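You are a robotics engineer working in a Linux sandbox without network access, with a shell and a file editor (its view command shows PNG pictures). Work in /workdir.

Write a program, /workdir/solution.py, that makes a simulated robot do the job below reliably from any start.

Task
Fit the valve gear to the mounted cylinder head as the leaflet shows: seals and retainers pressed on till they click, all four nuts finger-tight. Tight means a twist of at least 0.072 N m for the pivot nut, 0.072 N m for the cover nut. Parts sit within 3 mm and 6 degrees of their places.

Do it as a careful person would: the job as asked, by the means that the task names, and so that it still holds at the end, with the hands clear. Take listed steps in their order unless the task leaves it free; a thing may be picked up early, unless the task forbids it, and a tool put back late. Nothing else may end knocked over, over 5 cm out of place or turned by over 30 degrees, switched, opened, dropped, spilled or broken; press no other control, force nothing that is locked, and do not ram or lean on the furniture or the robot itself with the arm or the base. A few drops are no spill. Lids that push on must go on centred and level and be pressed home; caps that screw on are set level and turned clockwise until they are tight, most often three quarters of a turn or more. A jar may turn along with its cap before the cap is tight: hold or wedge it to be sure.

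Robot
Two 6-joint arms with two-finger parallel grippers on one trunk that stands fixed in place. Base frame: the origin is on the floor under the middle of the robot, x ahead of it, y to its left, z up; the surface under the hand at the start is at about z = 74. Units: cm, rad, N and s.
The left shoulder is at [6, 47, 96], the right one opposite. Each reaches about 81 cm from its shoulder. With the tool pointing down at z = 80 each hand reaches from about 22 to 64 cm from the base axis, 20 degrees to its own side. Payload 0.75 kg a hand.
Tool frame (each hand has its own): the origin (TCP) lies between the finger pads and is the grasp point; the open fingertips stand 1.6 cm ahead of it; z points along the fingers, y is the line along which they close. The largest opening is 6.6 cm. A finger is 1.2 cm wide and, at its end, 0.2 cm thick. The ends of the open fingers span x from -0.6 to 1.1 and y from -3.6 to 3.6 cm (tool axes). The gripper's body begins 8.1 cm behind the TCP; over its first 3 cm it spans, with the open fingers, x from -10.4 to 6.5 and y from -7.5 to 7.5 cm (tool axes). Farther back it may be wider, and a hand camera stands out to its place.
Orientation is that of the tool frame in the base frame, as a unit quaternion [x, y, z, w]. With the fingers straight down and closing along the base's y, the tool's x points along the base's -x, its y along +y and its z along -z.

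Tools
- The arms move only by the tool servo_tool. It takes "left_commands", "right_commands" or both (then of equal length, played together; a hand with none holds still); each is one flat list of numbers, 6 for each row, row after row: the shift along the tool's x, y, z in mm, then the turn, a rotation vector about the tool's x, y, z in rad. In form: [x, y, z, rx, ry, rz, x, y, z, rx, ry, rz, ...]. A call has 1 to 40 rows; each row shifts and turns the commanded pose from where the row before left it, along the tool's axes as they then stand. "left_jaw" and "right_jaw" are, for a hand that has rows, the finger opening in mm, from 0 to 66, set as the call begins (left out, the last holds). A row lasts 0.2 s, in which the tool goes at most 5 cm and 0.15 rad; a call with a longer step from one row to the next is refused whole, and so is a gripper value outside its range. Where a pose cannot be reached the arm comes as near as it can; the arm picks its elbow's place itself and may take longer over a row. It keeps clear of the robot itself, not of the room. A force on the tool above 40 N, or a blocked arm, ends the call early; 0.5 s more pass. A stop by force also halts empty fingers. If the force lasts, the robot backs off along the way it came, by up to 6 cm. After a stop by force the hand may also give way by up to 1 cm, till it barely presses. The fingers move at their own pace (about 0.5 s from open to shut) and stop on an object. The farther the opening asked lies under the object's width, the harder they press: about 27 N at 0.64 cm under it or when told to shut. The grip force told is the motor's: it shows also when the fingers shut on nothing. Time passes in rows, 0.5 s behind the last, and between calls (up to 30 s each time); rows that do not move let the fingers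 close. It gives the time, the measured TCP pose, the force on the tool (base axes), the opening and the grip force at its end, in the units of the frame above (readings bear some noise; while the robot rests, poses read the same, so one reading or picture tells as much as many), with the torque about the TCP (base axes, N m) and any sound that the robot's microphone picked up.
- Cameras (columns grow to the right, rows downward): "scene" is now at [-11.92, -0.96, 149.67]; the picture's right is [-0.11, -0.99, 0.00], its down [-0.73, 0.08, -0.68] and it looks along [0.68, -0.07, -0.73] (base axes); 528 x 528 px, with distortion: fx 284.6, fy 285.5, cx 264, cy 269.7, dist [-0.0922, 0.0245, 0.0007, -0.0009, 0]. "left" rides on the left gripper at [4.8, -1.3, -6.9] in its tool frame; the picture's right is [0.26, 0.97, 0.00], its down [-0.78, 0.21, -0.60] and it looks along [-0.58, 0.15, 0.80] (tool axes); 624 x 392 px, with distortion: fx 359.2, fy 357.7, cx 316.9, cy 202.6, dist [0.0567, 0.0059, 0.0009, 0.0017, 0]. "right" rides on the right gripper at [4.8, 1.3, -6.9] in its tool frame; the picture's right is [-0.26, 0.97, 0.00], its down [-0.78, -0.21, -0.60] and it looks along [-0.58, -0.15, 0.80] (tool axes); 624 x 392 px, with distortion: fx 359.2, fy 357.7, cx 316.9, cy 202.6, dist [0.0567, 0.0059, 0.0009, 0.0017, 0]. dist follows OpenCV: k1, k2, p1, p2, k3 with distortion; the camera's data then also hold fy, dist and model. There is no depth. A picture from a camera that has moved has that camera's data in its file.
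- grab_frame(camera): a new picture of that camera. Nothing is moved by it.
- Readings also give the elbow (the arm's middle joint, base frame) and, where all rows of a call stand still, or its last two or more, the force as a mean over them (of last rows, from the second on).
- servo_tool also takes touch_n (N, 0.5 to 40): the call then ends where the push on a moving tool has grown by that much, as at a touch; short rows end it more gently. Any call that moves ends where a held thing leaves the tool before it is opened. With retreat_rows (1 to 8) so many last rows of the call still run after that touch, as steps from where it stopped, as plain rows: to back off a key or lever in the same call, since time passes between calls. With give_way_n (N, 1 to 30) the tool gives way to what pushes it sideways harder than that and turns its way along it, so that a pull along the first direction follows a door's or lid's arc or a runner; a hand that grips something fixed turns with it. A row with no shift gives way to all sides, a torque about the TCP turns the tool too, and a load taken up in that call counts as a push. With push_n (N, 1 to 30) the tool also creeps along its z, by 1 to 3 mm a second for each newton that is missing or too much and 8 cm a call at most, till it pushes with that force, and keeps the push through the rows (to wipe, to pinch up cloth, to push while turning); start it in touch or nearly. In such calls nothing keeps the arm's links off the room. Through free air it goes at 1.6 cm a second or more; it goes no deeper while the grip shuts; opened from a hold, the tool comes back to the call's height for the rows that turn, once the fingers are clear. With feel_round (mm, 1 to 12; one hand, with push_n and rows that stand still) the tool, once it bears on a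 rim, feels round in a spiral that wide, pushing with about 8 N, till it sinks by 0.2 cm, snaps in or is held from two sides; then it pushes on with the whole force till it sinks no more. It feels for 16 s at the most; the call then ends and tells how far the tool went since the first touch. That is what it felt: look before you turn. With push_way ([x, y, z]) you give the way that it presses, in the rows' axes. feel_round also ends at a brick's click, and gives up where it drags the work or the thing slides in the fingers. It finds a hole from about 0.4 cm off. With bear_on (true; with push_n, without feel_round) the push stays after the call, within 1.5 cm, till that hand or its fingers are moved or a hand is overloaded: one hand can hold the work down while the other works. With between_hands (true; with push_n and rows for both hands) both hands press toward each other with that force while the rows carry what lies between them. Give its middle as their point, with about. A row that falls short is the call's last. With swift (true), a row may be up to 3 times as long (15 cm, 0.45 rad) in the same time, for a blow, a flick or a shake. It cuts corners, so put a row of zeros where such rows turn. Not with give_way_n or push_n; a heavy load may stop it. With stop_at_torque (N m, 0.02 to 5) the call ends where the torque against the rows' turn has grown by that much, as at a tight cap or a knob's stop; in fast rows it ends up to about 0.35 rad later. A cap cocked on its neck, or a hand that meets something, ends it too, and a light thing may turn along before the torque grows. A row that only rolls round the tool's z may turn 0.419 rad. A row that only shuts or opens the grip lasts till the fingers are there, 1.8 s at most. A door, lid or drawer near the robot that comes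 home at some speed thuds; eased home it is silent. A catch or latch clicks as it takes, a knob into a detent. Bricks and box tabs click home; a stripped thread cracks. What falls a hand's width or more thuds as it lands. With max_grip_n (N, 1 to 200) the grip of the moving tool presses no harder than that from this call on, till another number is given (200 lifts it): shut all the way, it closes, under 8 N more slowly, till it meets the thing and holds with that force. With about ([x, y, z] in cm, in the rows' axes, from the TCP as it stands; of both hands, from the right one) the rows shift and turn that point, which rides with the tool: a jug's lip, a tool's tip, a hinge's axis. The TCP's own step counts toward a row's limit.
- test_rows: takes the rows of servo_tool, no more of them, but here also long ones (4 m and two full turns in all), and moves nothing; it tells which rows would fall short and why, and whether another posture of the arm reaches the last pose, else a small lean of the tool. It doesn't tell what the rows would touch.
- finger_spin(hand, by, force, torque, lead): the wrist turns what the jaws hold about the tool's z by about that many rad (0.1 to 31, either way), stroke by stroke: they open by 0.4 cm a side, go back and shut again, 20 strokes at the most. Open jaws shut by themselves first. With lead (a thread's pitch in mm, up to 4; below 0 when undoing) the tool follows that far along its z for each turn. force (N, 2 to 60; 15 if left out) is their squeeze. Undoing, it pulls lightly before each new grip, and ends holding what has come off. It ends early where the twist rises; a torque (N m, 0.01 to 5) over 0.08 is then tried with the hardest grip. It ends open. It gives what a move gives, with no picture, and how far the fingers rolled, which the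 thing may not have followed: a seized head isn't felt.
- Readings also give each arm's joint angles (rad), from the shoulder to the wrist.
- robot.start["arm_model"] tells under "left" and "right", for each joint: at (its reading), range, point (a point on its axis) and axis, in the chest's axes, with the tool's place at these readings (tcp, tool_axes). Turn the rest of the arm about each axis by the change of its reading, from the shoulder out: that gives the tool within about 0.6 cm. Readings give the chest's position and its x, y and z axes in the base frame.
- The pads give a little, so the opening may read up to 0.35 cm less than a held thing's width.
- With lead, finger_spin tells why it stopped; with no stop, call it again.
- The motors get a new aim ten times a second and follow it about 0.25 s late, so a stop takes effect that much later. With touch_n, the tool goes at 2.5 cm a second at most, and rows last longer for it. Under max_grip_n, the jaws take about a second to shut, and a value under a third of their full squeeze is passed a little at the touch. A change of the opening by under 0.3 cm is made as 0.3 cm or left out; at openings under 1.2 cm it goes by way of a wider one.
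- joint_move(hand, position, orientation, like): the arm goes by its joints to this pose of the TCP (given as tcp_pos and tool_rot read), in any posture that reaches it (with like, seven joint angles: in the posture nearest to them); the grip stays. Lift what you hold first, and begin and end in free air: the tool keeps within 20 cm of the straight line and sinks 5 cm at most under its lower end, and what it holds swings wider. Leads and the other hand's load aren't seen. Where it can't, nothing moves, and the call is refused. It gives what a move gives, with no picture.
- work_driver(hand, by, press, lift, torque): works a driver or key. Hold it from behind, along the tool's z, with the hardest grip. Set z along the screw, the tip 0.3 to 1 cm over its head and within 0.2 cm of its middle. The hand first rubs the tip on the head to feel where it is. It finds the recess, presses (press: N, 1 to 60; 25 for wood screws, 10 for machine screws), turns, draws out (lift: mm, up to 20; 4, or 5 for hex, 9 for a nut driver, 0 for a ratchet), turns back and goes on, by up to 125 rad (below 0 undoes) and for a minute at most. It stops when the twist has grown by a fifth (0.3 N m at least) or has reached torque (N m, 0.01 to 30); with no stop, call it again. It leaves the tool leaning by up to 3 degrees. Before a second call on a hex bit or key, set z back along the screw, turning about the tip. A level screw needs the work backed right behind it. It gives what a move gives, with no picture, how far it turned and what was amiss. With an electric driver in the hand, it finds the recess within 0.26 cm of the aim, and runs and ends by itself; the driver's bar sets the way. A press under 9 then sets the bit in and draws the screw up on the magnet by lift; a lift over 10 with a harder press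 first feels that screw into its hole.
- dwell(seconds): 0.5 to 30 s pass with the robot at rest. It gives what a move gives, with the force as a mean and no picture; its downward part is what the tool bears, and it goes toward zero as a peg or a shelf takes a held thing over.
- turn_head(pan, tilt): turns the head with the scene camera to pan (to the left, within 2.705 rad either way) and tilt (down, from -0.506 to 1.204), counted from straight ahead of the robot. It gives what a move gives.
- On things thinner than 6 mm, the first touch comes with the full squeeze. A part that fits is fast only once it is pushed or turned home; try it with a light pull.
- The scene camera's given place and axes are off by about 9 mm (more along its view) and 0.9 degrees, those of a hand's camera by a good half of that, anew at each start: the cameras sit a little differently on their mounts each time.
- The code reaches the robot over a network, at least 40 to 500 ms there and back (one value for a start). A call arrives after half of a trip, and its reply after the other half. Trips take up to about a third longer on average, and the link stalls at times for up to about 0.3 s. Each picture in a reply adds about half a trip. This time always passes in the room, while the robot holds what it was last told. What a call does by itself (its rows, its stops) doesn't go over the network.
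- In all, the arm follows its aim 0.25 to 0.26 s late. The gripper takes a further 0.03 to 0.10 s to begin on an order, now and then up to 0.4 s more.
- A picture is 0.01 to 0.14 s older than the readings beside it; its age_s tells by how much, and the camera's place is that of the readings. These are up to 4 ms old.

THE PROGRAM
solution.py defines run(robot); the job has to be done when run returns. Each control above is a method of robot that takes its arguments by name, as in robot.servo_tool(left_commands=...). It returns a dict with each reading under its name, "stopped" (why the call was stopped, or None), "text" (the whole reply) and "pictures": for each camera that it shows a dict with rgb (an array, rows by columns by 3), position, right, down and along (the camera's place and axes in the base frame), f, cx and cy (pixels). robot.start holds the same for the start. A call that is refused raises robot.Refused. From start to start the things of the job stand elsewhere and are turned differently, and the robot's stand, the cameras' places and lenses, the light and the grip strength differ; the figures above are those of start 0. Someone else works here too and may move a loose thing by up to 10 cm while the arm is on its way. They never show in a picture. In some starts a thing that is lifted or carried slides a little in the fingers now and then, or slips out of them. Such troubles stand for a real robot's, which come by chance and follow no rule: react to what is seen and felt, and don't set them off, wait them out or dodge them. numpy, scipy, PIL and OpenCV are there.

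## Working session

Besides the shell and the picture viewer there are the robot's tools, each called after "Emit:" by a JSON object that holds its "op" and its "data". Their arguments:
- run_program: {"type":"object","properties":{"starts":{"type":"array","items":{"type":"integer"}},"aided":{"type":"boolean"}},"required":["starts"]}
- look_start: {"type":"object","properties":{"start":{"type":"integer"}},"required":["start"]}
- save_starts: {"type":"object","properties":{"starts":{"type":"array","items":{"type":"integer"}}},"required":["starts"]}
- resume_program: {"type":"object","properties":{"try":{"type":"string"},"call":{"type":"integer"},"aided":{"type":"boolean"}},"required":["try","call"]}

Start 0 reads:
clock: 0.0
left_tcp_pos: [27.75, 8.62, 107.9]
left_tool_rot: [0.0, 1.0, 0.005, -0.003]
left_contact_force: [-0.2, -0.7, 0.8]
left_wrist_torque: [0.01, 0.02, 0.0]
left_grip_width: 6.59
left_finger_force: 0.0
left_joint angles: [1.056, 0.309, 0.0, 1.091, 0.0, 1.754, 1.054]
left_elbow: [13.29, 34.09, 122.81]
right_tcp_pos: [27.63, -22.22, 114.55]
right_tool_rot: [0.0, 1.0, -0.004, -0.003]
right_contact_force: [0.6, 0.2, 0.2]
right_wrist_torque: [-0.01, 0.0, 0.01]
right_grip_width: 6.59
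right_finger_force: 0.0
right_joint angles: [0.853, -0.056, 0.0, 1.349, -0.002, 1.859, 0.852]
right_elbow: [8.81, -43.79, 126.29]
chest position: [0.01, -0.03, 96.0]
chest axes: [[1.0, 0.0, 0.0], [0.0, 1.0, 0.0], [0.0, 0.0, 1.0]]
head pan, tilt: [-0.108, 0.822]
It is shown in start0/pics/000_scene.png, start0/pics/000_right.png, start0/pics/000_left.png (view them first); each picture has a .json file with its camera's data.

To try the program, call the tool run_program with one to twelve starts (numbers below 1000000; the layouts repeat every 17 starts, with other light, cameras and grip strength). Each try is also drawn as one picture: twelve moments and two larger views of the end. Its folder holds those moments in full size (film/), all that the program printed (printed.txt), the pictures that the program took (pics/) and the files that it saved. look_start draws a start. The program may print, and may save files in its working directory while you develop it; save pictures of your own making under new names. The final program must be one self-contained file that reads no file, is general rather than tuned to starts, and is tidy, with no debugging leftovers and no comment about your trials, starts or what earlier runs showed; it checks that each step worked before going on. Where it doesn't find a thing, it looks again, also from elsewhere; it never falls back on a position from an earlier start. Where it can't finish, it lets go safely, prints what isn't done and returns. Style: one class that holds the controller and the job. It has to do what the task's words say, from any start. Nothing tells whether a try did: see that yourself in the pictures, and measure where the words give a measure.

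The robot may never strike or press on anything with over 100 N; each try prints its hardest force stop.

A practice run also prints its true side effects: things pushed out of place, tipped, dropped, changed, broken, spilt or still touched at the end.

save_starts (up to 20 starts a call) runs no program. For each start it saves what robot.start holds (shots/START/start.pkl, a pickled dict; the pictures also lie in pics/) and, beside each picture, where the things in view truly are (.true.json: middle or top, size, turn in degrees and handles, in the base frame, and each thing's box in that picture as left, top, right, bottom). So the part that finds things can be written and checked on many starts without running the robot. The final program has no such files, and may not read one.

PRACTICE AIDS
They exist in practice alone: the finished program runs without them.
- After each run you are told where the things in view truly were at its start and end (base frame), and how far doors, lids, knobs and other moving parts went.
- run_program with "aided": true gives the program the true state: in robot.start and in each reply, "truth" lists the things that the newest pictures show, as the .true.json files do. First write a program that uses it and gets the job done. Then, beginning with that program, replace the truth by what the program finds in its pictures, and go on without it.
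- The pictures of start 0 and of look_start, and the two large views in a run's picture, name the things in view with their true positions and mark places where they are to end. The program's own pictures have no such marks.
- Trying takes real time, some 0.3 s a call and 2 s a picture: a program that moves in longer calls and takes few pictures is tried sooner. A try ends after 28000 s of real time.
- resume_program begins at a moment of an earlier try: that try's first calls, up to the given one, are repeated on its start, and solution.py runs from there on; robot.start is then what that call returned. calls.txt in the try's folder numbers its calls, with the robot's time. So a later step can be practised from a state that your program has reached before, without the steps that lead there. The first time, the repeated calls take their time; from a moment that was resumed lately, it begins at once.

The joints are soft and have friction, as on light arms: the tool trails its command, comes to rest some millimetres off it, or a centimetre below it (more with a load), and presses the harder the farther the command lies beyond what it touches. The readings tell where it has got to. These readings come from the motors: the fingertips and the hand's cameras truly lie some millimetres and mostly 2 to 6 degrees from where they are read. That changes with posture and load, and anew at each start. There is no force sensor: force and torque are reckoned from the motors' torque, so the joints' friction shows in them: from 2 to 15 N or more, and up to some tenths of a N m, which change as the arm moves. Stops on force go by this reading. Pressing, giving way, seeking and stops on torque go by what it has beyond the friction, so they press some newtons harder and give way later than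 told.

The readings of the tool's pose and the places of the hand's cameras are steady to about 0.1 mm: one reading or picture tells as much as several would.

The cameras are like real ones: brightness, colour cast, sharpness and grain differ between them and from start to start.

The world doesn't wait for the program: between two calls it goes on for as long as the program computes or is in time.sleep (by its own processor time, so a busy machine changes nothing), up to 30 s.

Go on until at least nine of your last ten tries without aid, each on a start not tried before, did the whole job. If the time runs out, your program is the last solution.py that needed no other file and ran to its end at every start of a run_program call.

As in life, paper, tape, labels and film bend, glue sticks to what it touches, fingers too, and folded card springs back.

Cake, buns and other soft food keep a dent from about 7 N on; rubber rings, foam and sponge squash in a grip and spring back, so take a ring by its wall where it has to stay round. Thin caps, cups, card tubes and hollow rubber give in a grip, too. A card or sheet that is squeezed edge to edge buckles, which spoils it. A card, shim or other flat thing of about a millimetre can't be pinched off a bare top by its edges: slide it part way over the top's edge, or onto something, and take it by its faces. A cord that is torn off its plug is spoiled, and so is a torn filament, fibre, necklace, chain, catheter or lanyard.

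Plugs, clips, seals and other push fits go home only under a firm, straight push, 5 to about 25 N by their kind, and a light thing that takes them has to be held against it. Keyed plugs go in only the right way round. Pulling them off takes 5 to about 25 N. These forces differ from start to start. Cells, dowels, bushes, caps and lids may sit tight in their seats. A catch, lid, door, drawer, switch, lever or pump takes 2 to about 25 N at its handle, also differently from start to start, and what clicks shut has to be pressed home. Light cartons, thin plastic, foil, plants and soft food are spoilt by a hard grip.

```bash
cd /workdir; ls -laR . | head -60; cat start0/pics/*.json
```

```text
.:
total 16
drwxr-xr-x  4 agent agent 4096 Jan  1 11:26 .
drwxr-xr-x 22 root  root  4096 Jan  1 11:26 ..
drwxr-xr-x  2 agent agent 4096 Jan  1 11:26 pics
drwxr-xr-x  3 agent agent 4096 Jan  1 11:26 start0

./pics:
total 8
drwxr-xr-x 2 agent agent 4096 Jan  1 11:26 .
drwxr-xr-x 4 agent agent 4096 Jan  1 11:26 ..

./start0:
total 12
drwxr-xr-x 3 agent agent 4096 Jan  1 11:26 .
drwxr-xr-x 4 agent agent 4096 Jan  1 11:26 ..
drwxr-xr-x 2 agent agent 4096 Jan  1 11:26 pics

./start0/pics:
total 1060
drwxr-xr-x 2 agent agent   4096 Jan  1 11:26 .
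drwxr-xr-x 3 agent agent   4096 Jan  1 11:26 ..
-rw-r--r-- 1 agent agent    271 Jan  1  1970 000_left.json
-rw-r--r-- 1 agent agent 348052 Jan  1  1970 000_left.png
-rw-r--r-- 1 agent agent    269 Jan  1  1970 000_right.json
-rw-r--r-- 1 agent agent 333507 Jan  1  1970 000_right.png
-rw-r--r-- 1 agent agent    277 Jan  1  1970 000_scene.json
-rw-r--r-- 1 agent agent 380301 Jan  1  1970 000_scene.png
{"position": [22.98, 7.3, 114.83], "right": [-0.2551, 0.9668, 0.0098], "down": [0.7788, 0.1994, 0.5947], "along": [0.5731, 0.1593, -0.8039], "f": 359.2, "cx": 316.9, "cy": 202.6, "fy": 357.7, "dist": [0.0567, 0.0059, 0.0009, 0.0017, 0], "model": "radial", "age_s": 0.019}{"position": [22.9, -20.99, 121.53], "right": [0.2559, 0.9667, -0.0099], "down": [0.7784, -0.2, 0.595], "along": [0.5732, -0.16, -0.8036], "f": 359.2, "cx": 316.9, "cy": 202.6, "fy": 357.7, "dist": [0.0567, 0.0059, 0.0009, 0.0017, 0], "model": "radial", "age_s": 0.039}{"position": [-11.92, -0.96, 149.67], "right": [-0.1087, -0.9941, 0.0], "down": [-0.7287, 0.0797, -0.6801], "along": [0.6761, -0.0739, -0.7331], "f": 284.6, "cx": 264.0, "cy": 269.7, "fy": 285.5, "dist": [-0.0922, 0.0245, 0.0007, -0.0009, 0], "model": "radial", "age_s": 0.028}
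```

View /workdir/start0/pics/000_scene.png

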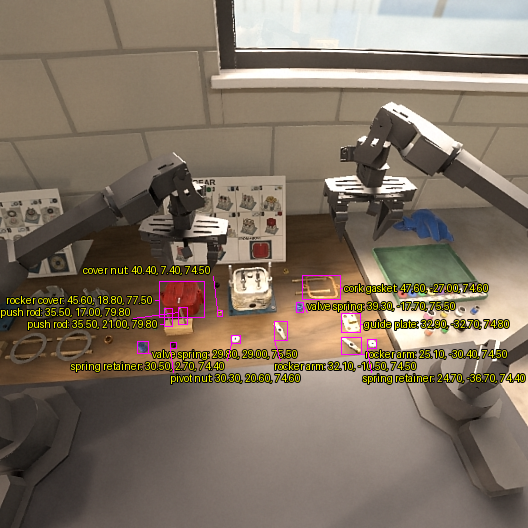

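View /workdir/start0/pics/000_right.png

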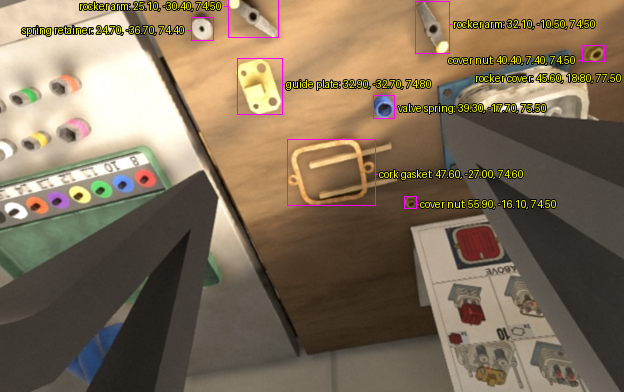

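View /workdir/start0/pics/000_left.png

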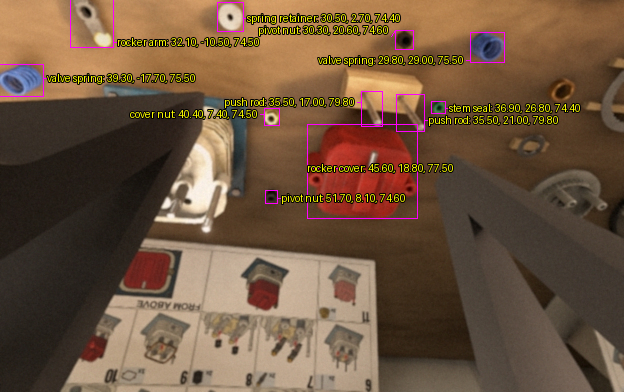

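Emit:
{"op": "save_starts", "data": {"starts": [0,1,2,3,4,5,6,7,8,9,10,11,12,13,14,15,16]}}

```text
shots/0: start.pkl, pics/000_scene.true.json, pics/000_right.true.json, pics/000_left.true.json
shots/1: start.pkl, pics/000_scene.true.json, pics/000_right.true.json, pics/000_left.true.json
shots/2: start.pkl, pics/000_scene.true.json, pics/000_right.true.json, pics/000_left.true.json
shots/3: start.pkl, pics/000_scene.true.json, pics/000_right.true.json, pics/000_left.true.json
shots/4: start.pkl, pics/000_scene.true.json, pics/000_right.true.json, pics/000_left.true.json
shots/5: start.pkl, pics/000_scene.true.json, pics/000_right.true.json, pics/000_left.true.json
shots/6: start.pkl, pics/000_scene.true.json, pics/000_right.true.json, pics/000_left.true.json
shots/7: start.pkl, pics/000_scene.true.json, pics/000_right.true.json, pics/000_left.true.json
shots/8: start.pkl, pics/000_scene.true.json, pics/000_right.true.json, pics/000_left.true.json
shots/9: start.pkl, pics/000_scene.true.json, pics/000_right.true.json, pics/000_left.true.json
shots/10: start.pkl, pics/000_scene.true.json, pics/000_right.true.json, pics/000_left.true.json
shots/11: start.pkl, pics/000_scene.true.json, pics/000_right.true.json, pics/000_left.true.json
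shots/12: start.pkl, pics/000_scene.true.json, pics/000_right.true.json, pics/000_left.true.json
shots/13: start.pkl, pics/000_scene.true.json, pics/000_right.true.json, pics/000_left.true.json
shots/14: start.pkl, pics/000_scene.true.json, pics/000_right.true.json, pics/000_left.true.json
shots/15: start.pkl, pics/000_scene.true.json, pics/000_right.true.json, pics/000_left.true.json
shots/16: start.pkl, pics/000_scene.true.json, pics/000_right.true.json, pics/000_left.true.json
```

Emit:
{"op": "look_start", "data": {"start": 1}}

```text
clock: 0.0
left_tcp_pos: [31.23, 27.87, 115.34]
left_tool_rot: [0.0, 1.0, 0.003, -0.004]
left_contact_force: [-0.1, -0.2, 0.4]
left_wrist_torque: [-0.01, 0.01, 0.0]
left_grip_width: 6.61
left_finger_force: 0.0
left_joint angles: [0.649, -0.091, 0.0, 1.36, 0.0, 1.881, 0.648]
left_elbow: [8.6, 44.99, 126.38]
right_tcp_pos: [28.92, 0.86, 102.34]
right_tool_rot: [-0.002, 1.0, -0.007, -0.004]
right_contact_force: [0.6, 0.9, 0.5]
right_wrist_torque: [-0.02, -0.03, 0.0]
right_grip_width: 6.61
right_finger_force: 0.0
right_joint angles: [1.124, 0.73, 0.0, 0.574, 0.003, 1.854, 1.119]
right_elbow: [16.59, -25.0, 114.4]
chest position: [-0.01, 0.0, 95.99]
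chest axes: [[1.0, 0.0004, 0.0], [-0.0004, 1.0, 0.0], [0.0, 0.0, 1.0]]
head pan, tilt: [0.19, 0.977]
pictures: runs/002_start1/pics/000_scene.png, runs/002_start1/pics/000_right.png, runs/002_start1/pics/000_left.png
```

```bash
cd /workdir; ls -R shots/0 runs; cat shots/0/pics/000_scene.true.json; python3 -c "
import pickle
d=pickle.load(open('shots/0/start.pkl','rb'))
for k,v in d.items():
    if k!='pictures': print(k, repr(v)[:3000])
    else:
        for c,p in v.items(): print(c,{a:(b if a!='rgb' else b.shape) for a,b in p.items()})
"; nproc; free -g; python3 -c "import cv2,scipy,numpy,sys;print(cv2.__version__,scipy.__version__,numpy.__version__,sys.version)"; pip list 2>/dev/null
```

```text
runs:
002_start1

runs/002_start1:
pics

runs/002_start1/pics:
000_left.json
000_left.png
000_right.json
000_right.png
000_scene.json
000_scene.png

shots/0:
pics
start.pkl

shots/0/pics:
000_left.json
000_left.png
000_left.true.json
000_right.json
000_right.png
000_right.true.json
000_scene.json
000_scene.png
000_scene.true.json
{"time_s": 0.0, "things": [{"name": "valve spring", "centre": [29.8, 29.0, 75.5], "size": [2.3, 2.3, 3.0], "yaw": 35.0, "tilt": 0, "foot_top_z": [74.0, 77.0], "box": [137, 341, 148, 353]}, {"name": "push rod", "centre": [35.5, 21.0, 79.8], "size": [0.6, 0.6, 10.9], "yaw": -90.0, "tilt": 0, "foot_top_z": [74.4, 85.3], "box": [164, 308, 172, 326]}, {"name": "rocker arm", "centre": [25.1, -30.4, 74.5], "size": [1.7, 6.3, 1.0], "yaw": 128.0, "tilt": 0, "foot_top_z": [74.0, 75.0], "box": [341, 337, 361, 354]}, {"name": "valve spring", "centre": [39.3, -17.7, 75.5], "size": [2.3, 2.3, 3.0], "yaw": -2.0, "tilt": 0, "foot_top_z": [74.0, 77.0], "box": [296, 302, 303, 312]}, {"name": "push rod", "centre": [35.5, 17.0, 79.8], "size": [0.6, 0.6, 10.9], "yaw":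 -90.0, "tilt": 0, "foot_top_z": [74.4, 85.3], "box": [178, 307, 187, 324]}, {"name": "rocker arm", "centre": [32.1, -10.5, 74.5], "size": [1.7, 6.3, 1.0], "yaw": -69.0, "tilt": 0, "foot_top_z": [74.0, 75.0], "box": [274, 321, 287, 340]}, {"name": "guide plate", "centre": [32.9, -32.7, 74.8], "size": [6.6, 4.3, 1.6], "yaw": 180.0, "tilt": 0, "foot_top_z": [74.0, 75.6], "box": [341, 313, 360, 332]}, {"name": "cork gasket", "centre": [47.6, -27.0, 74.6], "size": [13.2, 10.0, 0.2], "yaw": -92.0, "tilt": 4, "foot_top_z": [74.0, 75.2], "box": [302, 275, 340, 299]}, {"name": "rocker cover", "centre": [45.6, 18.8, 77.5], "size": [13.2, 10.0, 7.0], "yaw": 89.0, "tilt": 0, "foot_top_z": [74.0, 81.0], "box": [159, 281, 204, 317]}, {"name": "stem seal", "centre": [36.9, 26.8, 74.4], "size": [1.3, 1.3, 0.9], "yaw": 13.0, "tilt": 0, "foot_top_z": [74.0, 74.9]}, {"name": "spring retainer", "centre": [30.5, 2.7, 74.4], "size": [2.4, 2.4, 0.9], "yaw": -173.0, "tilt": 0, "foot_top_z": [74.0, 74.9], "box": [231, 335, 240, 343]}, {"name": "spring retainer", "centre": [24.7, -36.7, 74.4], "size": [2.4, 2.4, 0.9], "yaw": -62.0, "tilt": 0, "foot_top_z": [74.0, 74.9], "box": [367, 339, 376, 348]}, {"name": "pivot nut", "centre": [51.7, 8.1, 74.6], "size": [1.4, 1.6, 1.2], "yaw": 44.0, "tilt": 0, "foot_top_z": [74.0, 75.2]}, {"name": "pivot nut", "centre": [30.3, 20.6, 74.6], "size": [1.4, 1.6, 1.2], "yaw": -176.0, "tilt": 0, "foot_top_z": [74.0, 75.2], "box": [170, 342, 176, 348]}, {"name": "cover nut", "centre": [55.9, -16.1, 74.5], "size": [1.8, 1.8, 1.0], "yaw": -88.0, "tilt": 0, "foot_top_z": [74.0, 75.0]}, {"name": "cover nut", "centre": [40.4, 7.4, 74.5], "size": [1.8, 1.8, 1.0], "yaw": 50.0, "tilt": 0, "foot_top_z": [74.0, 75.0], "box": [217, 310, 222, 316]}]}stopped None
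text 'clock: 0.0\nleft_tcp_pos: [27.75, 8.62, 107.9]\nleft_tool_rot: [0.0, 1.0, 0.005, -0.003]\nleft_contact_force: [-0.2, -0.7, 0.8]\nleft_wrist_torque: [0.01, 0.02, 0.0]\nleft_grip_width: 6.59\nleft_finger_force: 0.0\nleft_joint angles: [1.056, 0.309, 0.0, 1.091, 0.0, 1.754, 1.054]\nleft_elbow: [13.29, 34.09, 122.81]\nright_tcp_pos: [27.63, -22.22, 114.55]\nright_tool_rot: [0.0, 1.0, -0.004, -0.003]\nright_contact_force: [0.6, 0.2, 0.2]\nright_wrist_torque: [-0.01, 0.0, 0.01]\nright_grip_width: 6.59\nright_finger_force: 0.0\nright_joint angles: [0.853, -0.056, 0.0, 1.349, -0.002, 1.859, 0.852]\nright_elbow: [8.81, -43.79, 126.29]\nchest position: [0.01, -0.03, 96.0]\nchest axes: [[1.0, 0.0, 0.0], [0.0, 1.0, 0.0], [0.0, 0.0, 1.0]]\nhead pan, tilt: [-0.108, 0.822]'
clock 0.0
left_tcp_pos [27.75, 8.62, 107.9]
left_tool_rot [0.0, 1.0, 0.005, -0.003]
left_contact_force [-0.2, -0.7, 0.8]
left_wrist_torque [0.01, 0.02, 0.0]
left_grip_width 6.59
left_finger_force 0.0
left_joint angles [1.056, 0.309, 0.0, 1.091, 0.0, 1.754, 1.054]
left_elbow [13.29, 34.09, 122.81]
right_tcp_pos [27.63, -22.22, 114.55]
right_tool_rot [0.0, 1.0, -0.004, -0.003]
right_contact_force [0.6, 0.2, 0.2]
right_wrist_torque [-0.01, 0.0, 0.01]
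right_grip_width 6.59
right_finger_force 0.0
right_joint angles [0.853, -0.056, 0.0, 1.349, -0.002, 1.859, 0.852]
right_elbow [8.81, -43.79, 126.29]
chest position [0.01, -0.03, 96.0]
chest axes [[1.0, 0.0, 0.0], [0.0, 1.0, 0.0], [0.0, 0.0, 1.0]]
head pan, tilt [-0.108, 0.822]
scene {'position': array([-11.92,  -0.96, 149.67]), 'right': array([-0.1087, -0.9941,  0.    ]), 'down': array([-0.7287,  0.0797, -0.6801]), 'along': array([ 0.6761, -0.0739, -0.7331]), 'f': 284.6, 'cx': 264.0, 'cy': 269.7, 'fy': 285.5, 'dist': array([-0.0922,  0.0245,  0.0007, -0.0009,  0.    ]), 'model': 'radial', 'age_s': 0.028, 'rgb': (528, 528, 3)}
right {'position': array([ 22.9 , -20.99, 121.53]), 'right': array([ 0.2559,  0.9667, -0.0099]), 'down': array([ 0.7784, -0.2   ,  0.595 ]), 'along': array([ 0.5732, -0.16  , -0.8036]), 'f': 359.2, 'cx': 316.9, 'cy': 202.6, 'fy': 357.7, 'dist': array([0.0567, 0.0059, 0.0009, 0.0017, 0.    ]), 'model': 'radial', 'age_s': 0.039, 'rgb': (392, 624, 3)}
left {'position': array([ 22.98,   7.3 , 114.83]), 'right': array([-0.2551,  0.9668,  0.0098]), 'down': array([0.7788, 0.1994, 0.5947]), 'along': array([ 0.5731,  0.1593, -0.8039]), 'f': 359.2, 'cx': 316.9, 'cy': 202.6, 'fy': 357.7, 'dist': array([0.0567, 0.0059, 0.0009, 0.0017, 0.    ]), 'model': 'radial', 'age_s': 0.019, 'rgb': (392, 624, 3)}
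arm_model {'left': {'at': [1.05558, 0.30875, 0.0, 1.09101, -0.00017, 1.75318, 1.0547], 'range': [[-3.05433, 3.05433], [-1.81514, 1.22173], [0.0, 0.0], [0.03491, 3.10669], [-3.05433, 3.05433], [-1.8326, 2.19911], [-3.05433, 3.05433]], 'point': [[6.0, 47.0, -4.81], [6.0, 47.0, 0.0], [6.0, 47.0, 0.0], [13.29, 34.13, 26.77], [23.0, 16.98, 30.17], [27.86, 8.41, 31.88], [27.8, 8.51, 21.4]], 'axis': [[0.0, 0.0, -1.0], [0.8701, 0.4928, 0.0], [0.0, 0.0, 0.0], [0.8701, 0.4928, 0.0], [-0.4856, 0.8575, -0.1702], [0.8701, 0.4928, 0.0002], [0.0055, -0.0101, 0.9999]], 'slides': [False, False, False, False, False, False, False], 'tcp': [27.76, 8.61, 11.9], 'tool_axes': [[-1.0, 0.0, 0.0047], [0.0, 1.0, 0.0101], [-0.0047, 0.0101, -0.9999]]}, 'right': {'at': [0.85347, -0.05637, 0.0, 1.34862, -0.00087, 1.85912, 0.85172], 'range': [[-3.05433, 3.05433], [-1.81514, 1.22173], [0.0, 0.0], [0.03491, 3.10669], [-3.05433, 3.05433], [-1.8326, 2.19911], [-3.05433, 3.05433]], 'point': [[6.0, -47.0, -4.8], [6.0, -47.0, 0.0], [6.0, -47.0, 0.0], [8.8, -43.79, 30.29], [21.44, -29.3, 35.79], [27.76, -22.06, 38.54], [27.7, -22.14, 28.06]], 'axis': [[0.0, 0.0, 1.0], [-0.7535, 0.6574, 0.0], [0.0, 0.0, 0.0], [-0.7535, 0.6574, 0.0], [0.6321, 0.7245, 0.2749], [-0.7533, 0.6576, -0.0009], [-0.0058, -0.0079, -1.0]], 'slides': [False, False, False, False, False, False, False], 'tcp': [27.65, -22.22, 18.56], 'tool_axes': [[-1.0, -0.0005, 0.005], [-0.0006, 1.0, -0.0079], [-0.005, -0.0079, -1.0]]}}
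2
               total        used        free      shared  buff/cache   available
Mem:               3           0           3           0           0           3
Swap:              0           0           0
4.12.0 1.16.1 2.3.5 3.13.15 (main, Aug  5 2026, 12:25:43) [GCC 15.3.0]
```

View /workdir/runs/002_start1/pics/000_scene.png

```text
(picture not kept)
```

View /workdir/runs/002_start1/pics/000_right.png

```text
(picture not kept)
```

```bash
cd /workdir; mkdir -p dev; python3 -c "
import json,pickle
for s in range(17):
    d=pickle.load(open(f'shots/{s}/start.pkl','rb'))
    print('== start',s,d['left_tcp_pos'],d['right_tcp_pos'],d['head pan, tilt'],d['pictures']['scene']['position'],d['pictures']['scene']['f'],d['pictures']['scene']['rgb'].shape,d['pictures']['left']['f'],d['pictures']['left']['rgb'].shape, d['chest position'])
    seen={}
    for c in ['scene','left','right']:
        for t in json.load(open(f'shots/{s}/pics/000_{c}.true.json'))['things']:
            seen[(t['name'],tuple(t['centre']))]=t
    for k in sorted(seen):
        t=seen[k]; print('   ',t['name'],t['centre'],t['size'],t['yaw'],t['tilt'], {a:b for a,b in t.items() if a not in ('name','centre','size','yaw','tilt','box','foot_top_z')})
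" > dev/layouts.txt; grep == dev/layouts.txt; head -80 dev/layouts.txt
python3 -c "
import pickle,numpy as np,cv2
ims=[]
for s in range(17):
    d=pickle.load(open(f'/workdir/shots/{s}/start.pkl','rb'))
    im=d['pictures']['scene']['rgb'][:,:,::-1].copy()
    im=cv2.resize(im,(528,528)); cv2.putText(im,str(s),(10,30),0,1,(0,0,255),2); ims.append(im)
ims.append(ims[0]*0)
cv2.imwrite('/workdir/dev/m1.png',np.vstack([np.hstack(ims[i*3:i*3+3]) for i in range(3)]))
cv2.imwrite('/workdir/dev/m2.png',np.vstack([np.hstack(ims[i*3:i*3+3]) for i in range(3,6)]))
"
```

```text
== start 0 [27.75, 8.62, 107.9] [27.63, -22.22, 114.55] [-0.108, 0.822] [-11.92  -0.96 149.67] 284.6 (528, 528, 3) 359.2 (392, 624, 3) [0.01, -0.03, 96.0]
== start 1 [31.23, 27.87, 115.34] [28.92, 0.86, 102.34] [0.19, 0.977] [-13.02   1.48 148.38] 226.4 (528, 528, 3) 359.2 (392, 624, 3) [-0.01, 0.0, 95.99]
== start 2 [32.3, 14.45, 102.51] [26.38, -11.93, 107.23] [0.047, 0.75] [-11.5    0.44 150.31] 275.0 (528, 528, 3) 359.2 (392, 624, 3) [-0.01, -0.0, 95.99]
== start 3 [30.25, 18.42, 110.13] [34.79, -6.34, 102.36] [0.012, 0.744] [-1.1440e+01  1.1000e-01  1.5038e+02] 262.6 (528, 528, 3) 359.2 (392, 624, 3) [-0.01, 0.0, 95.99]
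== start 4 [35.74, 21.7, 102.61] [34.96, -5.5, 102.39] [0.105, 0.948] [-12.72   0.83 148.61] 263.2 (528, 528, 3) 359.2 (392, 624, 3) [0.01, 0.0, 95.99]
== start 5 [35.04, 5.09, 102.35] [40.44, -31.27, 108.18] [-0.079, 0.777] [-11.64  -0.72 150.08] 234.2 (528, 528, 3) 359.2 (392, 624, 3) [-0.02, -0.0, 96.0]
== start 6 [27.27, 35.18, 112.6] [28.96, 1.03, 102.3] [0.318, 0.833] [-12.37   2.73 149.58] 230.2 (528, 528, 3) 359.2 (392, 624, 3) [-0.01, 0.01, 96.0]
== start 7 [28.83, 3.36, 105.39] [29.36, -19.81, 111.48] [-0.134, 0.969] [-12.88  -1.05 148.45] 277.8 (528, 528, 3) 359.2 (392, 624, 3) [0.0, 0.01, 96.01]
== start 8 [30.89, 17.33, 107.99] [31.53, -16.14, 107.43] [0.14, 1.073] [-13.67   0.99 147.66] 245.1 (528, 528, 3) 359.2 (392, 624, 3) [-0.01, 0.0, 95.99]
== start 9 [33.36, 11.8, 102.49] [31.31, -16.59, 111.23] [-0.035, 0.716] [-11.31  -0.32 150.64] 309.5 (528, 528, 3) 359.2 (392, 624, 3) [0.0, -0.01, 95.98]
== start 10 [28.63, 4.78, 107.06] [34.34, -23.89, 105.79] [-0.222, 0.955] [-12.93  -1.76 148.55] 235.4 (528, 528, 3) 359.2 (392, 624, 3) [-0.01, -0.01, 96.0]
== start 11 [35.24, 3.36, 102.36] [30.74, -35.5, 111.73] [0.061, 0.993] [-13.     0.47 148.26] 246.8 (528, 528, 3) 359.2 (392, 624, 3) [-0.01, 0.01, 96.01]
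== start 12 [28.13, 21.57, 115.02] [34.98, -5.37, 102.37] [-0.106, 0.88] [-12.27  -0.9  149.17] 257.7 (528, 528, 3) 359.2 (392, 624, 3) [-0.01, -0.01, 96.01]
== start 13 [31.56, 16.21, 110.51] [33.16, -12.54, 105.06] [0.019, 0.843] [-11.99   0.16 149.49] 288.9 (528, 528, 3) 359.2 (392, 624, 3) [0.01, 0.0, 96.0]
== start 14 [28.98, -1.07, 102.34] [35.69, -39.82, 108.94] [-0.236, 1.004] [-13.28  -1.78 148.18] 263.0 (528, 528, 3) 359.2 (392, 624, 3) [0.01, -0.0, 96.01]
== start 15 [30.86, 28.27, 114.09] [28.68, -4.4, 107.43] [0.323, 0.764] [-12.03   2.89 150.19] 270.0 (528, 528, 3) 359.2 (392, 624, 3) [-0.02, 0.01, 96.03]
== start 16 [28.03, 7.53, 105.07] [41.01, -27.58, 104.75] [-0.124, 0.864] [-12.19  -1.06 149.31] 304.9 (528, 528, 3) 359.2 (392, 624, 3) [-0.0, 0.0, 95.99]
== start 0 [27.75, 8.62, 107.9] [27.63, -22.22, 114.55] [-0.108, 0.822] [-11.92  -0.96 149.67] 284.6 (528, 528, 3) 359.2 (392, 624, 3) [0.01, -0.03, 96.0]
    cork gasket [47.6, -27.0, 74.6] [13.2, 10.0, 0.2] -92.0 4 {}
    cover nut [40.4, 7.4, 74.5] [1.8, 1.8, 1.0] 50.0 0 {}
    cover nut [55.9, -16.1, 74.5] [1.8, 1.8, 1.0] -88.0 0 {}
    guide plate [32.9, -32.7, 74.8] [6.6, 4.3, 1.6] 180.0 0 {}
    pivot nut [30.3, 20.6, 74.6] [1.4, 1.6, 1.2] -176.0 0 {}
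    pivot nut [51.7, 8.1, 74.6] [1.4, 1.6, 1.2] 44.0 0 {}
    push rod [35.5, 17.0, 79.8] [0.6, 0.6, 10.9] -90.0 0 {}
    push rod [35.5, 21.0, 79.8] [0.6, 0.6, 10.9] -90.0 0 {}
    rocker arm [25.1, -30.4, 74.5] [1.7, 6.3, 1.0] 128.0 0 {}
    rocker arm [32.1, -10.5, 74.5] [1.7, 6.3, 1.0] -69.0 0 {}
    rocker cover [45.6, 18.8, 77.5] [13.2, 10.0, 7.0] 89.0 0 {}
    spring retainer [24.7, -36.7, 74.4] [2.4, 2.4, 0.9] -62.0 0 {}
    spring retainer [30.5, 2.7, 74.4] [2.4, 2.4, 0.9] -173.0 0 {}
    stem seal [36.9, 26.8, 74.4] [1.3, 1.3, 0.9] 13.0 0 {}
    valve spring [29.8, 29.0, 75.5] [2.3, 2.3, 3.0] 35.0 0 {}
    valve spring [39.3, -17.7, 75.5] [2.3, 2.3, 3.0] -2.0 0 {}
== start 1 [31.23, 27.87, 115.34] [28.92, 0.86, 102.34] [0.19, 0.977] [-13.02   1.48 148.38] 226.4 (528, 528, 3) 359.2 (392, 624, 3) [-0.01, 0.0, 95.99]
    cork gasket [53.8, 4.4, 74.6] [13.2, 10.0, 0.2] -90.0 4 {}
    cover nut [36.6, 5.5, 74.5] [1.8, 1.8, 1.0] 160.0 0 {}
    guide plate [41.6, -10.4, 74.8] [6.6, 4.3, 1.6] 54.0 0 {}
    pivot nut [31.6, 50.8, 74.6] [1.4, 1.6, 1.2] -122.0 0 {}
    pivot nut [53.1, 36.5, 74.6] [1.4, 1.6, 1.2] -144.0 0 {}
    push rod [40.5, 42.0, 79.8] [0.6, 0.6, 10.9] -90.0 0 {}
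    push rod [40.5, 46.0, 79.8] [0.6, 0.6, 10.9] -90.0 0 {}
    rocker arm [43.0, 12.3, 74.5] [1.7, 6.3, 1.0] 61.0 0 {}
    rocker arm [61.1, 20.9, 74.5] [1.7, 6.3, 1.0] -22.0 0 {}
    rocker cover [58.9, 55.0, 77.5] [13.2, 10.0, 7.0] 114.0 0 {}
    spring retainer [33.8, 0.2, 74.4] [2.4, 2.4, 0.9] -149.0 0 {}
    spring retainer [37.3, 23.1, 74.4] [2.4, 2.4, 0.9] -61.0 0 {}
    stem seal [38.2, 30.5, 74.4] [1.3, 1.3, 0.9] -51.0 0 {}
    stem seal [43.6, 51.2, 74.4] [1.3, 1.3, 0.9] -107.0 0 {}
    valve spring [51.9, 42.9, 75.5] [2.3, 2.3, 3.0] -59.0 0 {}
    valve spring [56.6, 32.2, 75.5] [2.3, 2.3, 3.0] -82.0 0 {}
== start 2 [32.3, 14.45, 102.51] [26.38, -11.93, 107.23] [0.047, 0.75] [-11.5    0.44 150.31] 275.0 (528, 528, 3) 359.2 (392, 624, 3) [-0.01, -0.0, 95.99]
    cork gasket [57.5, -20.3, 74.8] [13.2, 10.0, 0.2] -90.0 7 {}
    cover nut [48.1, -5.7, 74.5] [1.8, 1.8, 1.0] 26.0 0 {}
    guide plate [41.8, -31.5, 74.8] [6.6, 4.3, 1.6] 102.0 0 {}
    pivot nut [34.1, 22.8, 74.6] [1.4, 1.6, 1.2] -113.0 0 {}
    pivot nut [55.4, 14.8, 74.6] [1.4, 1.6, 1.2] -173.0 0 {}
    push rod [45.5, 22.0, 79.8] [0.6, 0.6, 10.9] -90.0 0 {}
    push rod [45.5, 26.0, 79.8] [0.6, 0.6, 10.9] -90.0 0 {}
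    rocker arm [37.8, 4.5, 74.5] [1.7, 6.3, 1.0] -4.0 0 {}
    rocker arm [51.4, -30.7, 74.5] [1.7, 6.3, 1.0] -79.0 0 {}
    rocker cover [55.2, 30.9, 77.5] [13.2, 10.0, 7.0] 113.0 0 {}
    spring retainer [45.8, -17.8, 74.4] [2.4, 2.4, 0.9] 3.0 0 {}
    spring retainer [50.0, 16.3, 74.4] [2.4, 2.4, 0.9] -53.0 0 {}
    stem seal [44.3, 14.4, 74.4] [1.3, 1.3, 0.9] -127.0 0 {}
    stem seal [45.9, -23.6, 74.4] [1.3, 1.3, 0.9] -63.0 0 {}
    valve spring [41.9, -7.3, 75.5] [2.3, 2.3, 3.0] 105.0 0 {}
    valve spring [42.4, 9.1, 75.5] [2.3, 2.3, 3.0] -89.0 0 {}
== start 3 [30.25, 18.42, 110.13] [34.79, -6.34, 102.36] [0.012, 0.744] [-1.1440e+01  1.1000e-01  1.5038e+02] 262.6 (528, 528, 3) 359.2 (392, 624, 3) [-0.01, 0.0, 95.99]
    cork gasket [57.9, -8.9, 74.6] [13.2, 10.0, 0.2] -88.0 4 {}
    cover nut [58.6, 21.1, 74.5] [1.8, 1.8, 1.0] -6.0 0 {}
    guide plate [45.1, -17.8, 74.8] [6.6, 4.3, 1.6] -97.0 0 {}
    pivot nut [35.3, -21.7, 74.6] [1.4, 1.6, 1.2] 163.0 0 {}
    pivot nut [53.4, 16.1, 74.6] [1.4, 1.6, 1.2] -165.0 0 {}
    push rod [45.5, 27.0, 79.8] [0.6, 0.6, 10.9] -90.0 0 {}
    push rod [45.5, 31.0, 79.8] [0.6, 0.6, 10.9] -90.0 0 {}
    rocker arm [34.6, -14.0, 74.5] [1.7, 6.3, 1.0] 160.0 0 {}
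    rocker arm [42.9, -8.7, 74.5] [1.7, 6.3, 1.0] -100.0 0 {}
    rocker cover [60.5, 37.1, 77.5] [13.2, 10.0, 7.0] 82.0 0 {}
    spring retainer [34.9, 4.9, 74.4] [2.4, 2.4, 0.9] -174.0 0 {}
    spring retainer [45.1, -3.5, 74.4] [2.4, 2.4, 0.9] -38.0 0 {}
    stem seal [37.0, -0.1, 74.4] [1.3, 1.3, 0.9] -59.0 0 {}
    stem seal [62.9, 21.1, 74.4] [1.3, 1.3, 0.9] -48.0 0 {}
    valve spring [42.1, 21.4, 75.5] [2.3, 2.3, 3.0] 133.0 0 {}
    valve spring [50.3, 24.3, 75.5] [2.3, 2.3, 3.0] 180.0 0 {}
== start 4 [35.74, 21.7, 102.61] [34.96, -5.5, 102.39] [0.105, 0.948] [-12.72   0.83 148.61] 263.2 (528, 528, 3) 359.2 (392, 624, 3) [0.01, 0.0, 95.99]
    bronze bush [38.5, 50.0, 74.6] [2.3, 2.3, 1.2] -90.0 0 {}
    cork gasket [56.0, -9.4, 74.6] [13.2, 10.0, 0.2] -88.0 4 {}
    cover nut [37.6, -17.5, 74.5] [1.8, 1.8, 1.0] -139.0 0 {}
    cover nut [48.0, -27.9, 74.5] [1.8, 1.8, 1.0] 170.0 0 {}
    guide plate [39.8, 0.5, 74.8] [6.6, 4.3, 1.6] -10.0 0 {}
    pivot nut [38.1, 22.3, 74.6] [1.4, 1.6, 1.2] -36.0 0 {}
    pivot nut [61.2, 17.7, 74.6] [1.4, 1.6, 1.2] 8.0 0 {}
    push rod [40.5, 27.0, 79.8] [0.6, 0.6, 10.9] -90.0 0 {}
    push rod [40.5, 31.0, 79.8] [0.6, 0.6, 10.9] -90.0 0 {}
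    rocker arm [28.6, 1.9, 74.5] [1.7, 6.3, 1.0] 4.0 0 {}
    rocker arm [44.4, -7.0, 74.5] [1.7, 6.3, 1.0] -13.0 0 {}
```

View /workdir/dev/m1.png

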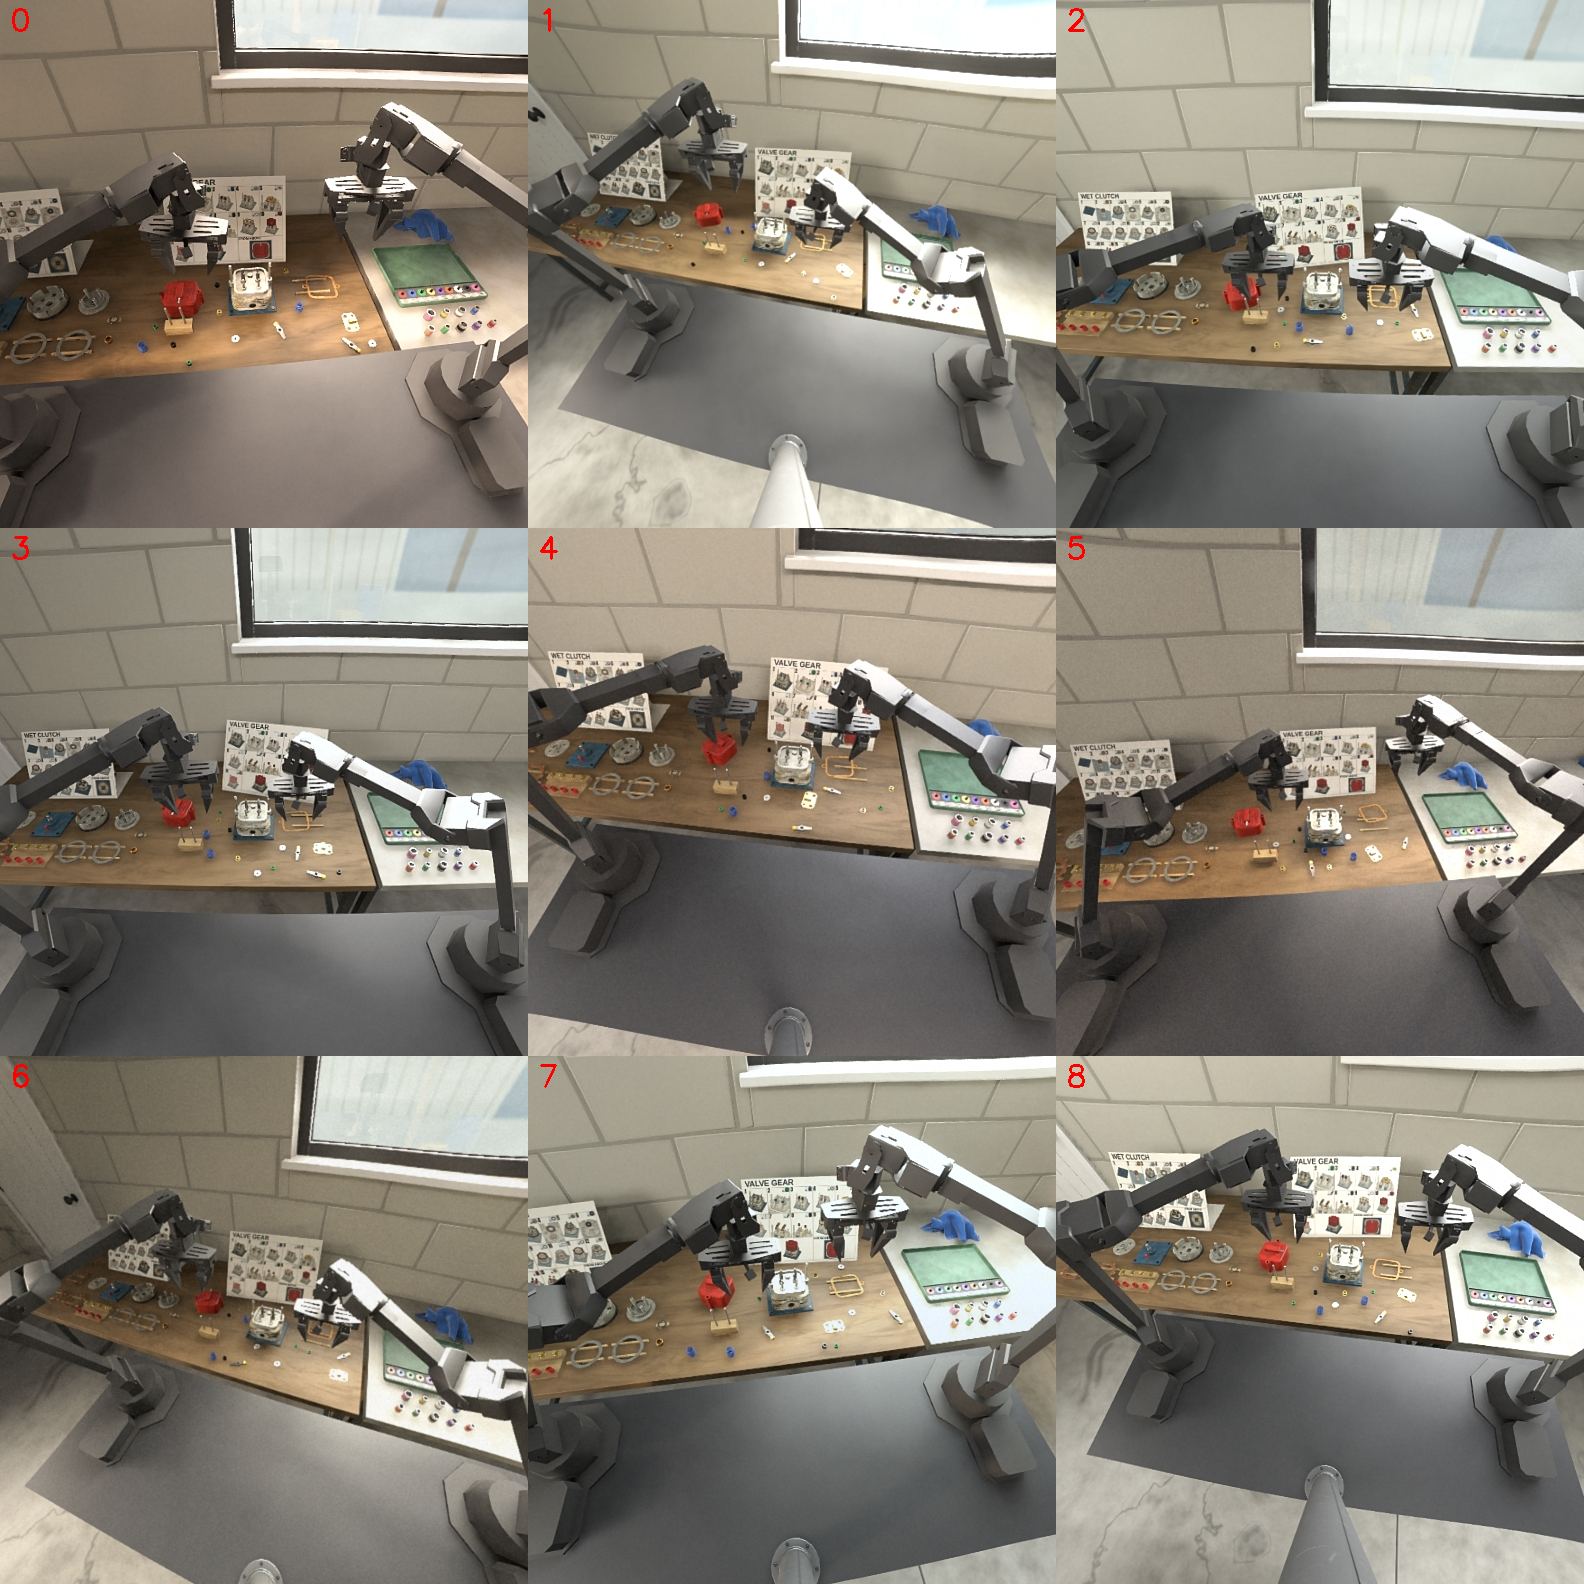

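```bash
cd /workdir; python3 - <<'E'
import json,pickle,collections
import numpy as np
allp=collections.defaultdict(list)
for s in range(17):
    seen={}
    for c in ['scene','left','right']:
        for t in json.load(open(f'shots/{s}/pics/000_{c}.true.json'))['things']:
            seen[(t['name'],tuple(t['centre']))]=t
    by=collections.defaultdict(list)
    for k in sorted(seen): by[k[0]].append(seen[k])
    print(s,'; '.join(n+' '+' '.join('(%.0f,%.0f%s)'%(t['centre'][0],t['centre'][1],',y%d'%t['yaw'] if n in('cork gasket','rocker cover') else '') for t in l) for n,l in by.items()))
    for n,l in by.items():
        allp[n]+=l
for n,l in allp.items():
    print(n,len(l),set(tuple(t['size']) for t in l),set(t['tilt'] for t in l),set(tuple(t['foot_top_z']) for t in l))
E
```

```text
0 cork gasket (48,-27,y-92); cover nut (40,7) (56,-16); guide plate (33,-33); pivot nut (30,21) (52,8); push rod (36,17) (36,21); rocker arm (25,-30) (32,-10); rocker cover (46,19,y89); spring retainer (25,-37) (30,3); stem seal (37,27); valve spring (30,29) (39,-18)
1 cork gasket (54,4,y-90); cover nut (37,6); guide plate (42,-10); pivot nut (32,51) (53,36); push rod (40,42) (40,46); rocker arm (43,12) (61,21); rocker cover (59,55,y114); spring retainer (34,0) (37,23); stem seal (38,30) (44,51); valve spring (52,43) (57,32)
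2 cork gasket (58,-20,y-90); cover nut (48,-6); guide plate (42,-32); pivot nut (34,23) (55,15); push rod (46,22) (46,26); rocker arm (38,4) (51,-31); rocker cover (55,31,y113); spring retainer (46,-18) (50,16); stem seal (44,14) (46,-24); valve spring (42,-7) (42,9)
3 cork gasket (58,-9,y-88); cover nut (59,21); guide plate (45,-18); pivot nut (35,-22) (53,16); push rod (46,27) (46,31); rocker arm (35,-14) (43,-9); rocker cover (60,37,y82); spring retainer (35,5) (45,-4); stem seal (37,-0) (63,21); valve spring (42,21) (50,24)
4 bronze bush (38,50); cork gasket (56,-9,y-88); cover nut (38,-18) (48,-28); guide plate (40,0); pivot nut (38,22) (61,18); push rod (40,27) (40,31); rocker arm (29,2) (44,-7); rocker cover (58,36,y-26); spring retainer (39,15); stem seal (39,-23); valve spring (31,24) (47,16)
5 bronze bush (34,35); cork gasket (54,-30,y-79); guide plate (35,-26); pivot nut (38,-0) (48,2); push rod (36,12) (36,16); rocker arm (30,-2) (38,-39); rocker cover (51,22,y98); spring retainer (41,11) (42,-17); stem seal (42,4) (56,-18); valve spring (33,-18) (36,-7)
6 cork gasket (58,1,y-92); cover nut (59,38); guide plate (38,-10); pivot nut (32,33) (54,41); push rod (40,42) (40,46); rocker arm (31,27) (47,-10); rocker cover (57,52,y-77); spring retainer (36,13) (41,23); stem seal (45,3) (46,9); valve spring (31,37) (53,33)
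7 bronze bush (38,35); cork gasket (53,-29,y-86); cover nut (48,-41) (60,-19); guide plate (37,-21); pivot nut (30,-16); push rod (40,12) (40,16); rocker arm (37,-42) (37,1); rocker cover (56,17,y155); spring retainer (41,-28) (63,-30); stem seal (52,2); valve spring (31,12) (33,24)
8 cork gasket (54,-15,y-97); cover nut (40,1) (58,12); guide plate (43,-23); pivot nut (39,11); push rod (40,22) (40,26); rocker arm (31,-13) (59,-1); rocker cover (53,30,y173); spring retainer (34,3) (50,13); stem seal (33,18) (42,-10); valve spring (31,8) (37,-7)
9 cork gasket (59,-21,y-95); cover nut (39,14); guide plate (47,-37); pivot nut (46,-13) (68,-17); push rod (46,17) (46,21); rocker arm (35,-19) (47,-18); rocker cover (62,11,y21); spring retainer (50,-26) (58,32); stem seal (42,4) (62,21); valve spring (46,-6) (58,25)
10 cork gasket (58,-28,y-91); cover nut (41,22); guide plate (51,-42); pivot nut (50,-31) (54,14); push rod (46,12) (46,16); rocker arm (38,-32) (39,5); rocker cover (64,16,y-7); spring retainer (42,-21) (50,-24); stem seal (41,-1) (51,4); valve spring (38,-6) (49,-17)
11 cork gasket (48,-18,y-90); cover nut (35,-32); guide plate (36,-25); pivot nut (43,-7) (54,13); push rod (36,22) (36,26); rocker arm (35,-14) (57,-3); rocker cover (53,22,y-2); spring retainer (36,15) (43,-34); stem seal (34,-19) (53,-7); valve spring (31,3) (36,-6)
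12 cork gasket (48,-19,y-94); cover nut (44,20); guide plate (40,-32); pivot nut (26,27) (28,16); push rod (36,22) (36,26); rocker arm (27,-19) (33,10); rocker cover (53,17,y85); spring retainer (27,-12) (34,2); stem seal (34,-21) (43,26); valve spring (33,-5) (45,33)
13 cork gasket (54,-12,y-92); cover nut (41,-6) (46,-18); guide plate (34,-6); pivot nut (34,18) (35,29); push rod (40,27) (40,31); rocker arm (37,-28) (63,-17); rocker cover (55,22,y-173); spring retainer (36,11) (40,-2); stem seal (54,-3); valve spring (36,5) (50,-2)
14 cork gasket (56,-41,y-87); cover nut (59,-7) (59,-29); guide plate (35,-32); pivot nut (42,-22); push rod (40,2) (40,6); rocker arm (34,-21) (49,-27); rocker cover (55,7,y168); spring retainer (33,-41) (36,-8); stem seal (35,-1) (62,-3); valve spring (29,8) (48,-8)
15 cork gasket (53,1,y-90); cover nut (32,50) (60,14); guide plate (46,-11); pivot nut (41,27); push rod (40,42) (40,46); rocker arm (32,23) (35,33); rocker cover (58,51,y-116); spring retainer (30,10) (44,11); stem seal (34,40) (39,10); valve spring (38,-2) (44,36)
16 cork gasket (58,-25,y-92); cover nut (44,-21) (48,-28); guide plate (38,-18); pivot nut (35,2) (50,29); push rod (46,17) (46,21); rocker arm (38,11) (52,8); rocker cover (59,17,y13); spring retainer (32,-9) (41,-39); stem seal (48,-8); valve spring (42,0) (43,-7)
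cork gasket 17 {(13.2, 10.0, 0.2)} {0, 4, 5, 7} {(73.9, 75.3), (74.0, 75.4), (73.8, 75.9), (74.0, 75.2), (74.8, 75.0)}
cover nut 24 {(1.8, 1.8, 1.0)} {0} {(74.0, 75.0)}
guide plate 17 {(6.6, 4.3, 1.6)} {0} {(74.0, 75.6)}
pivot nut 30 {(1.4, 1.6, 1.2)} {0} {(74.0, 75.2)}
push rod 34 {(0.6, 0.6, 10.9)} {0} {(74.4, 85.3)}
rocker arm 34 {(1.7, 6.3, 1.0)} {0} {(74.0, 75.0)}
rocker cover 17 {(13.2, 10.0, 7.0)} {0} {(74.0, 81.0)}
spring retainer 33 {(2.4, 2.4, 0.9)} {0} {(74.0, 74.9)}
stem seal 29 {(1.3, 1.3, 0.9)} {0} {(74.0, 74.9)}
valve spring 34 {(2.3, 2.3, 3.0)} {0} {(74.0, 77.0)}
bronze bush 3 {(2.3, 2.3, 1.2)} {0} {(74.0, 75.2)}
```

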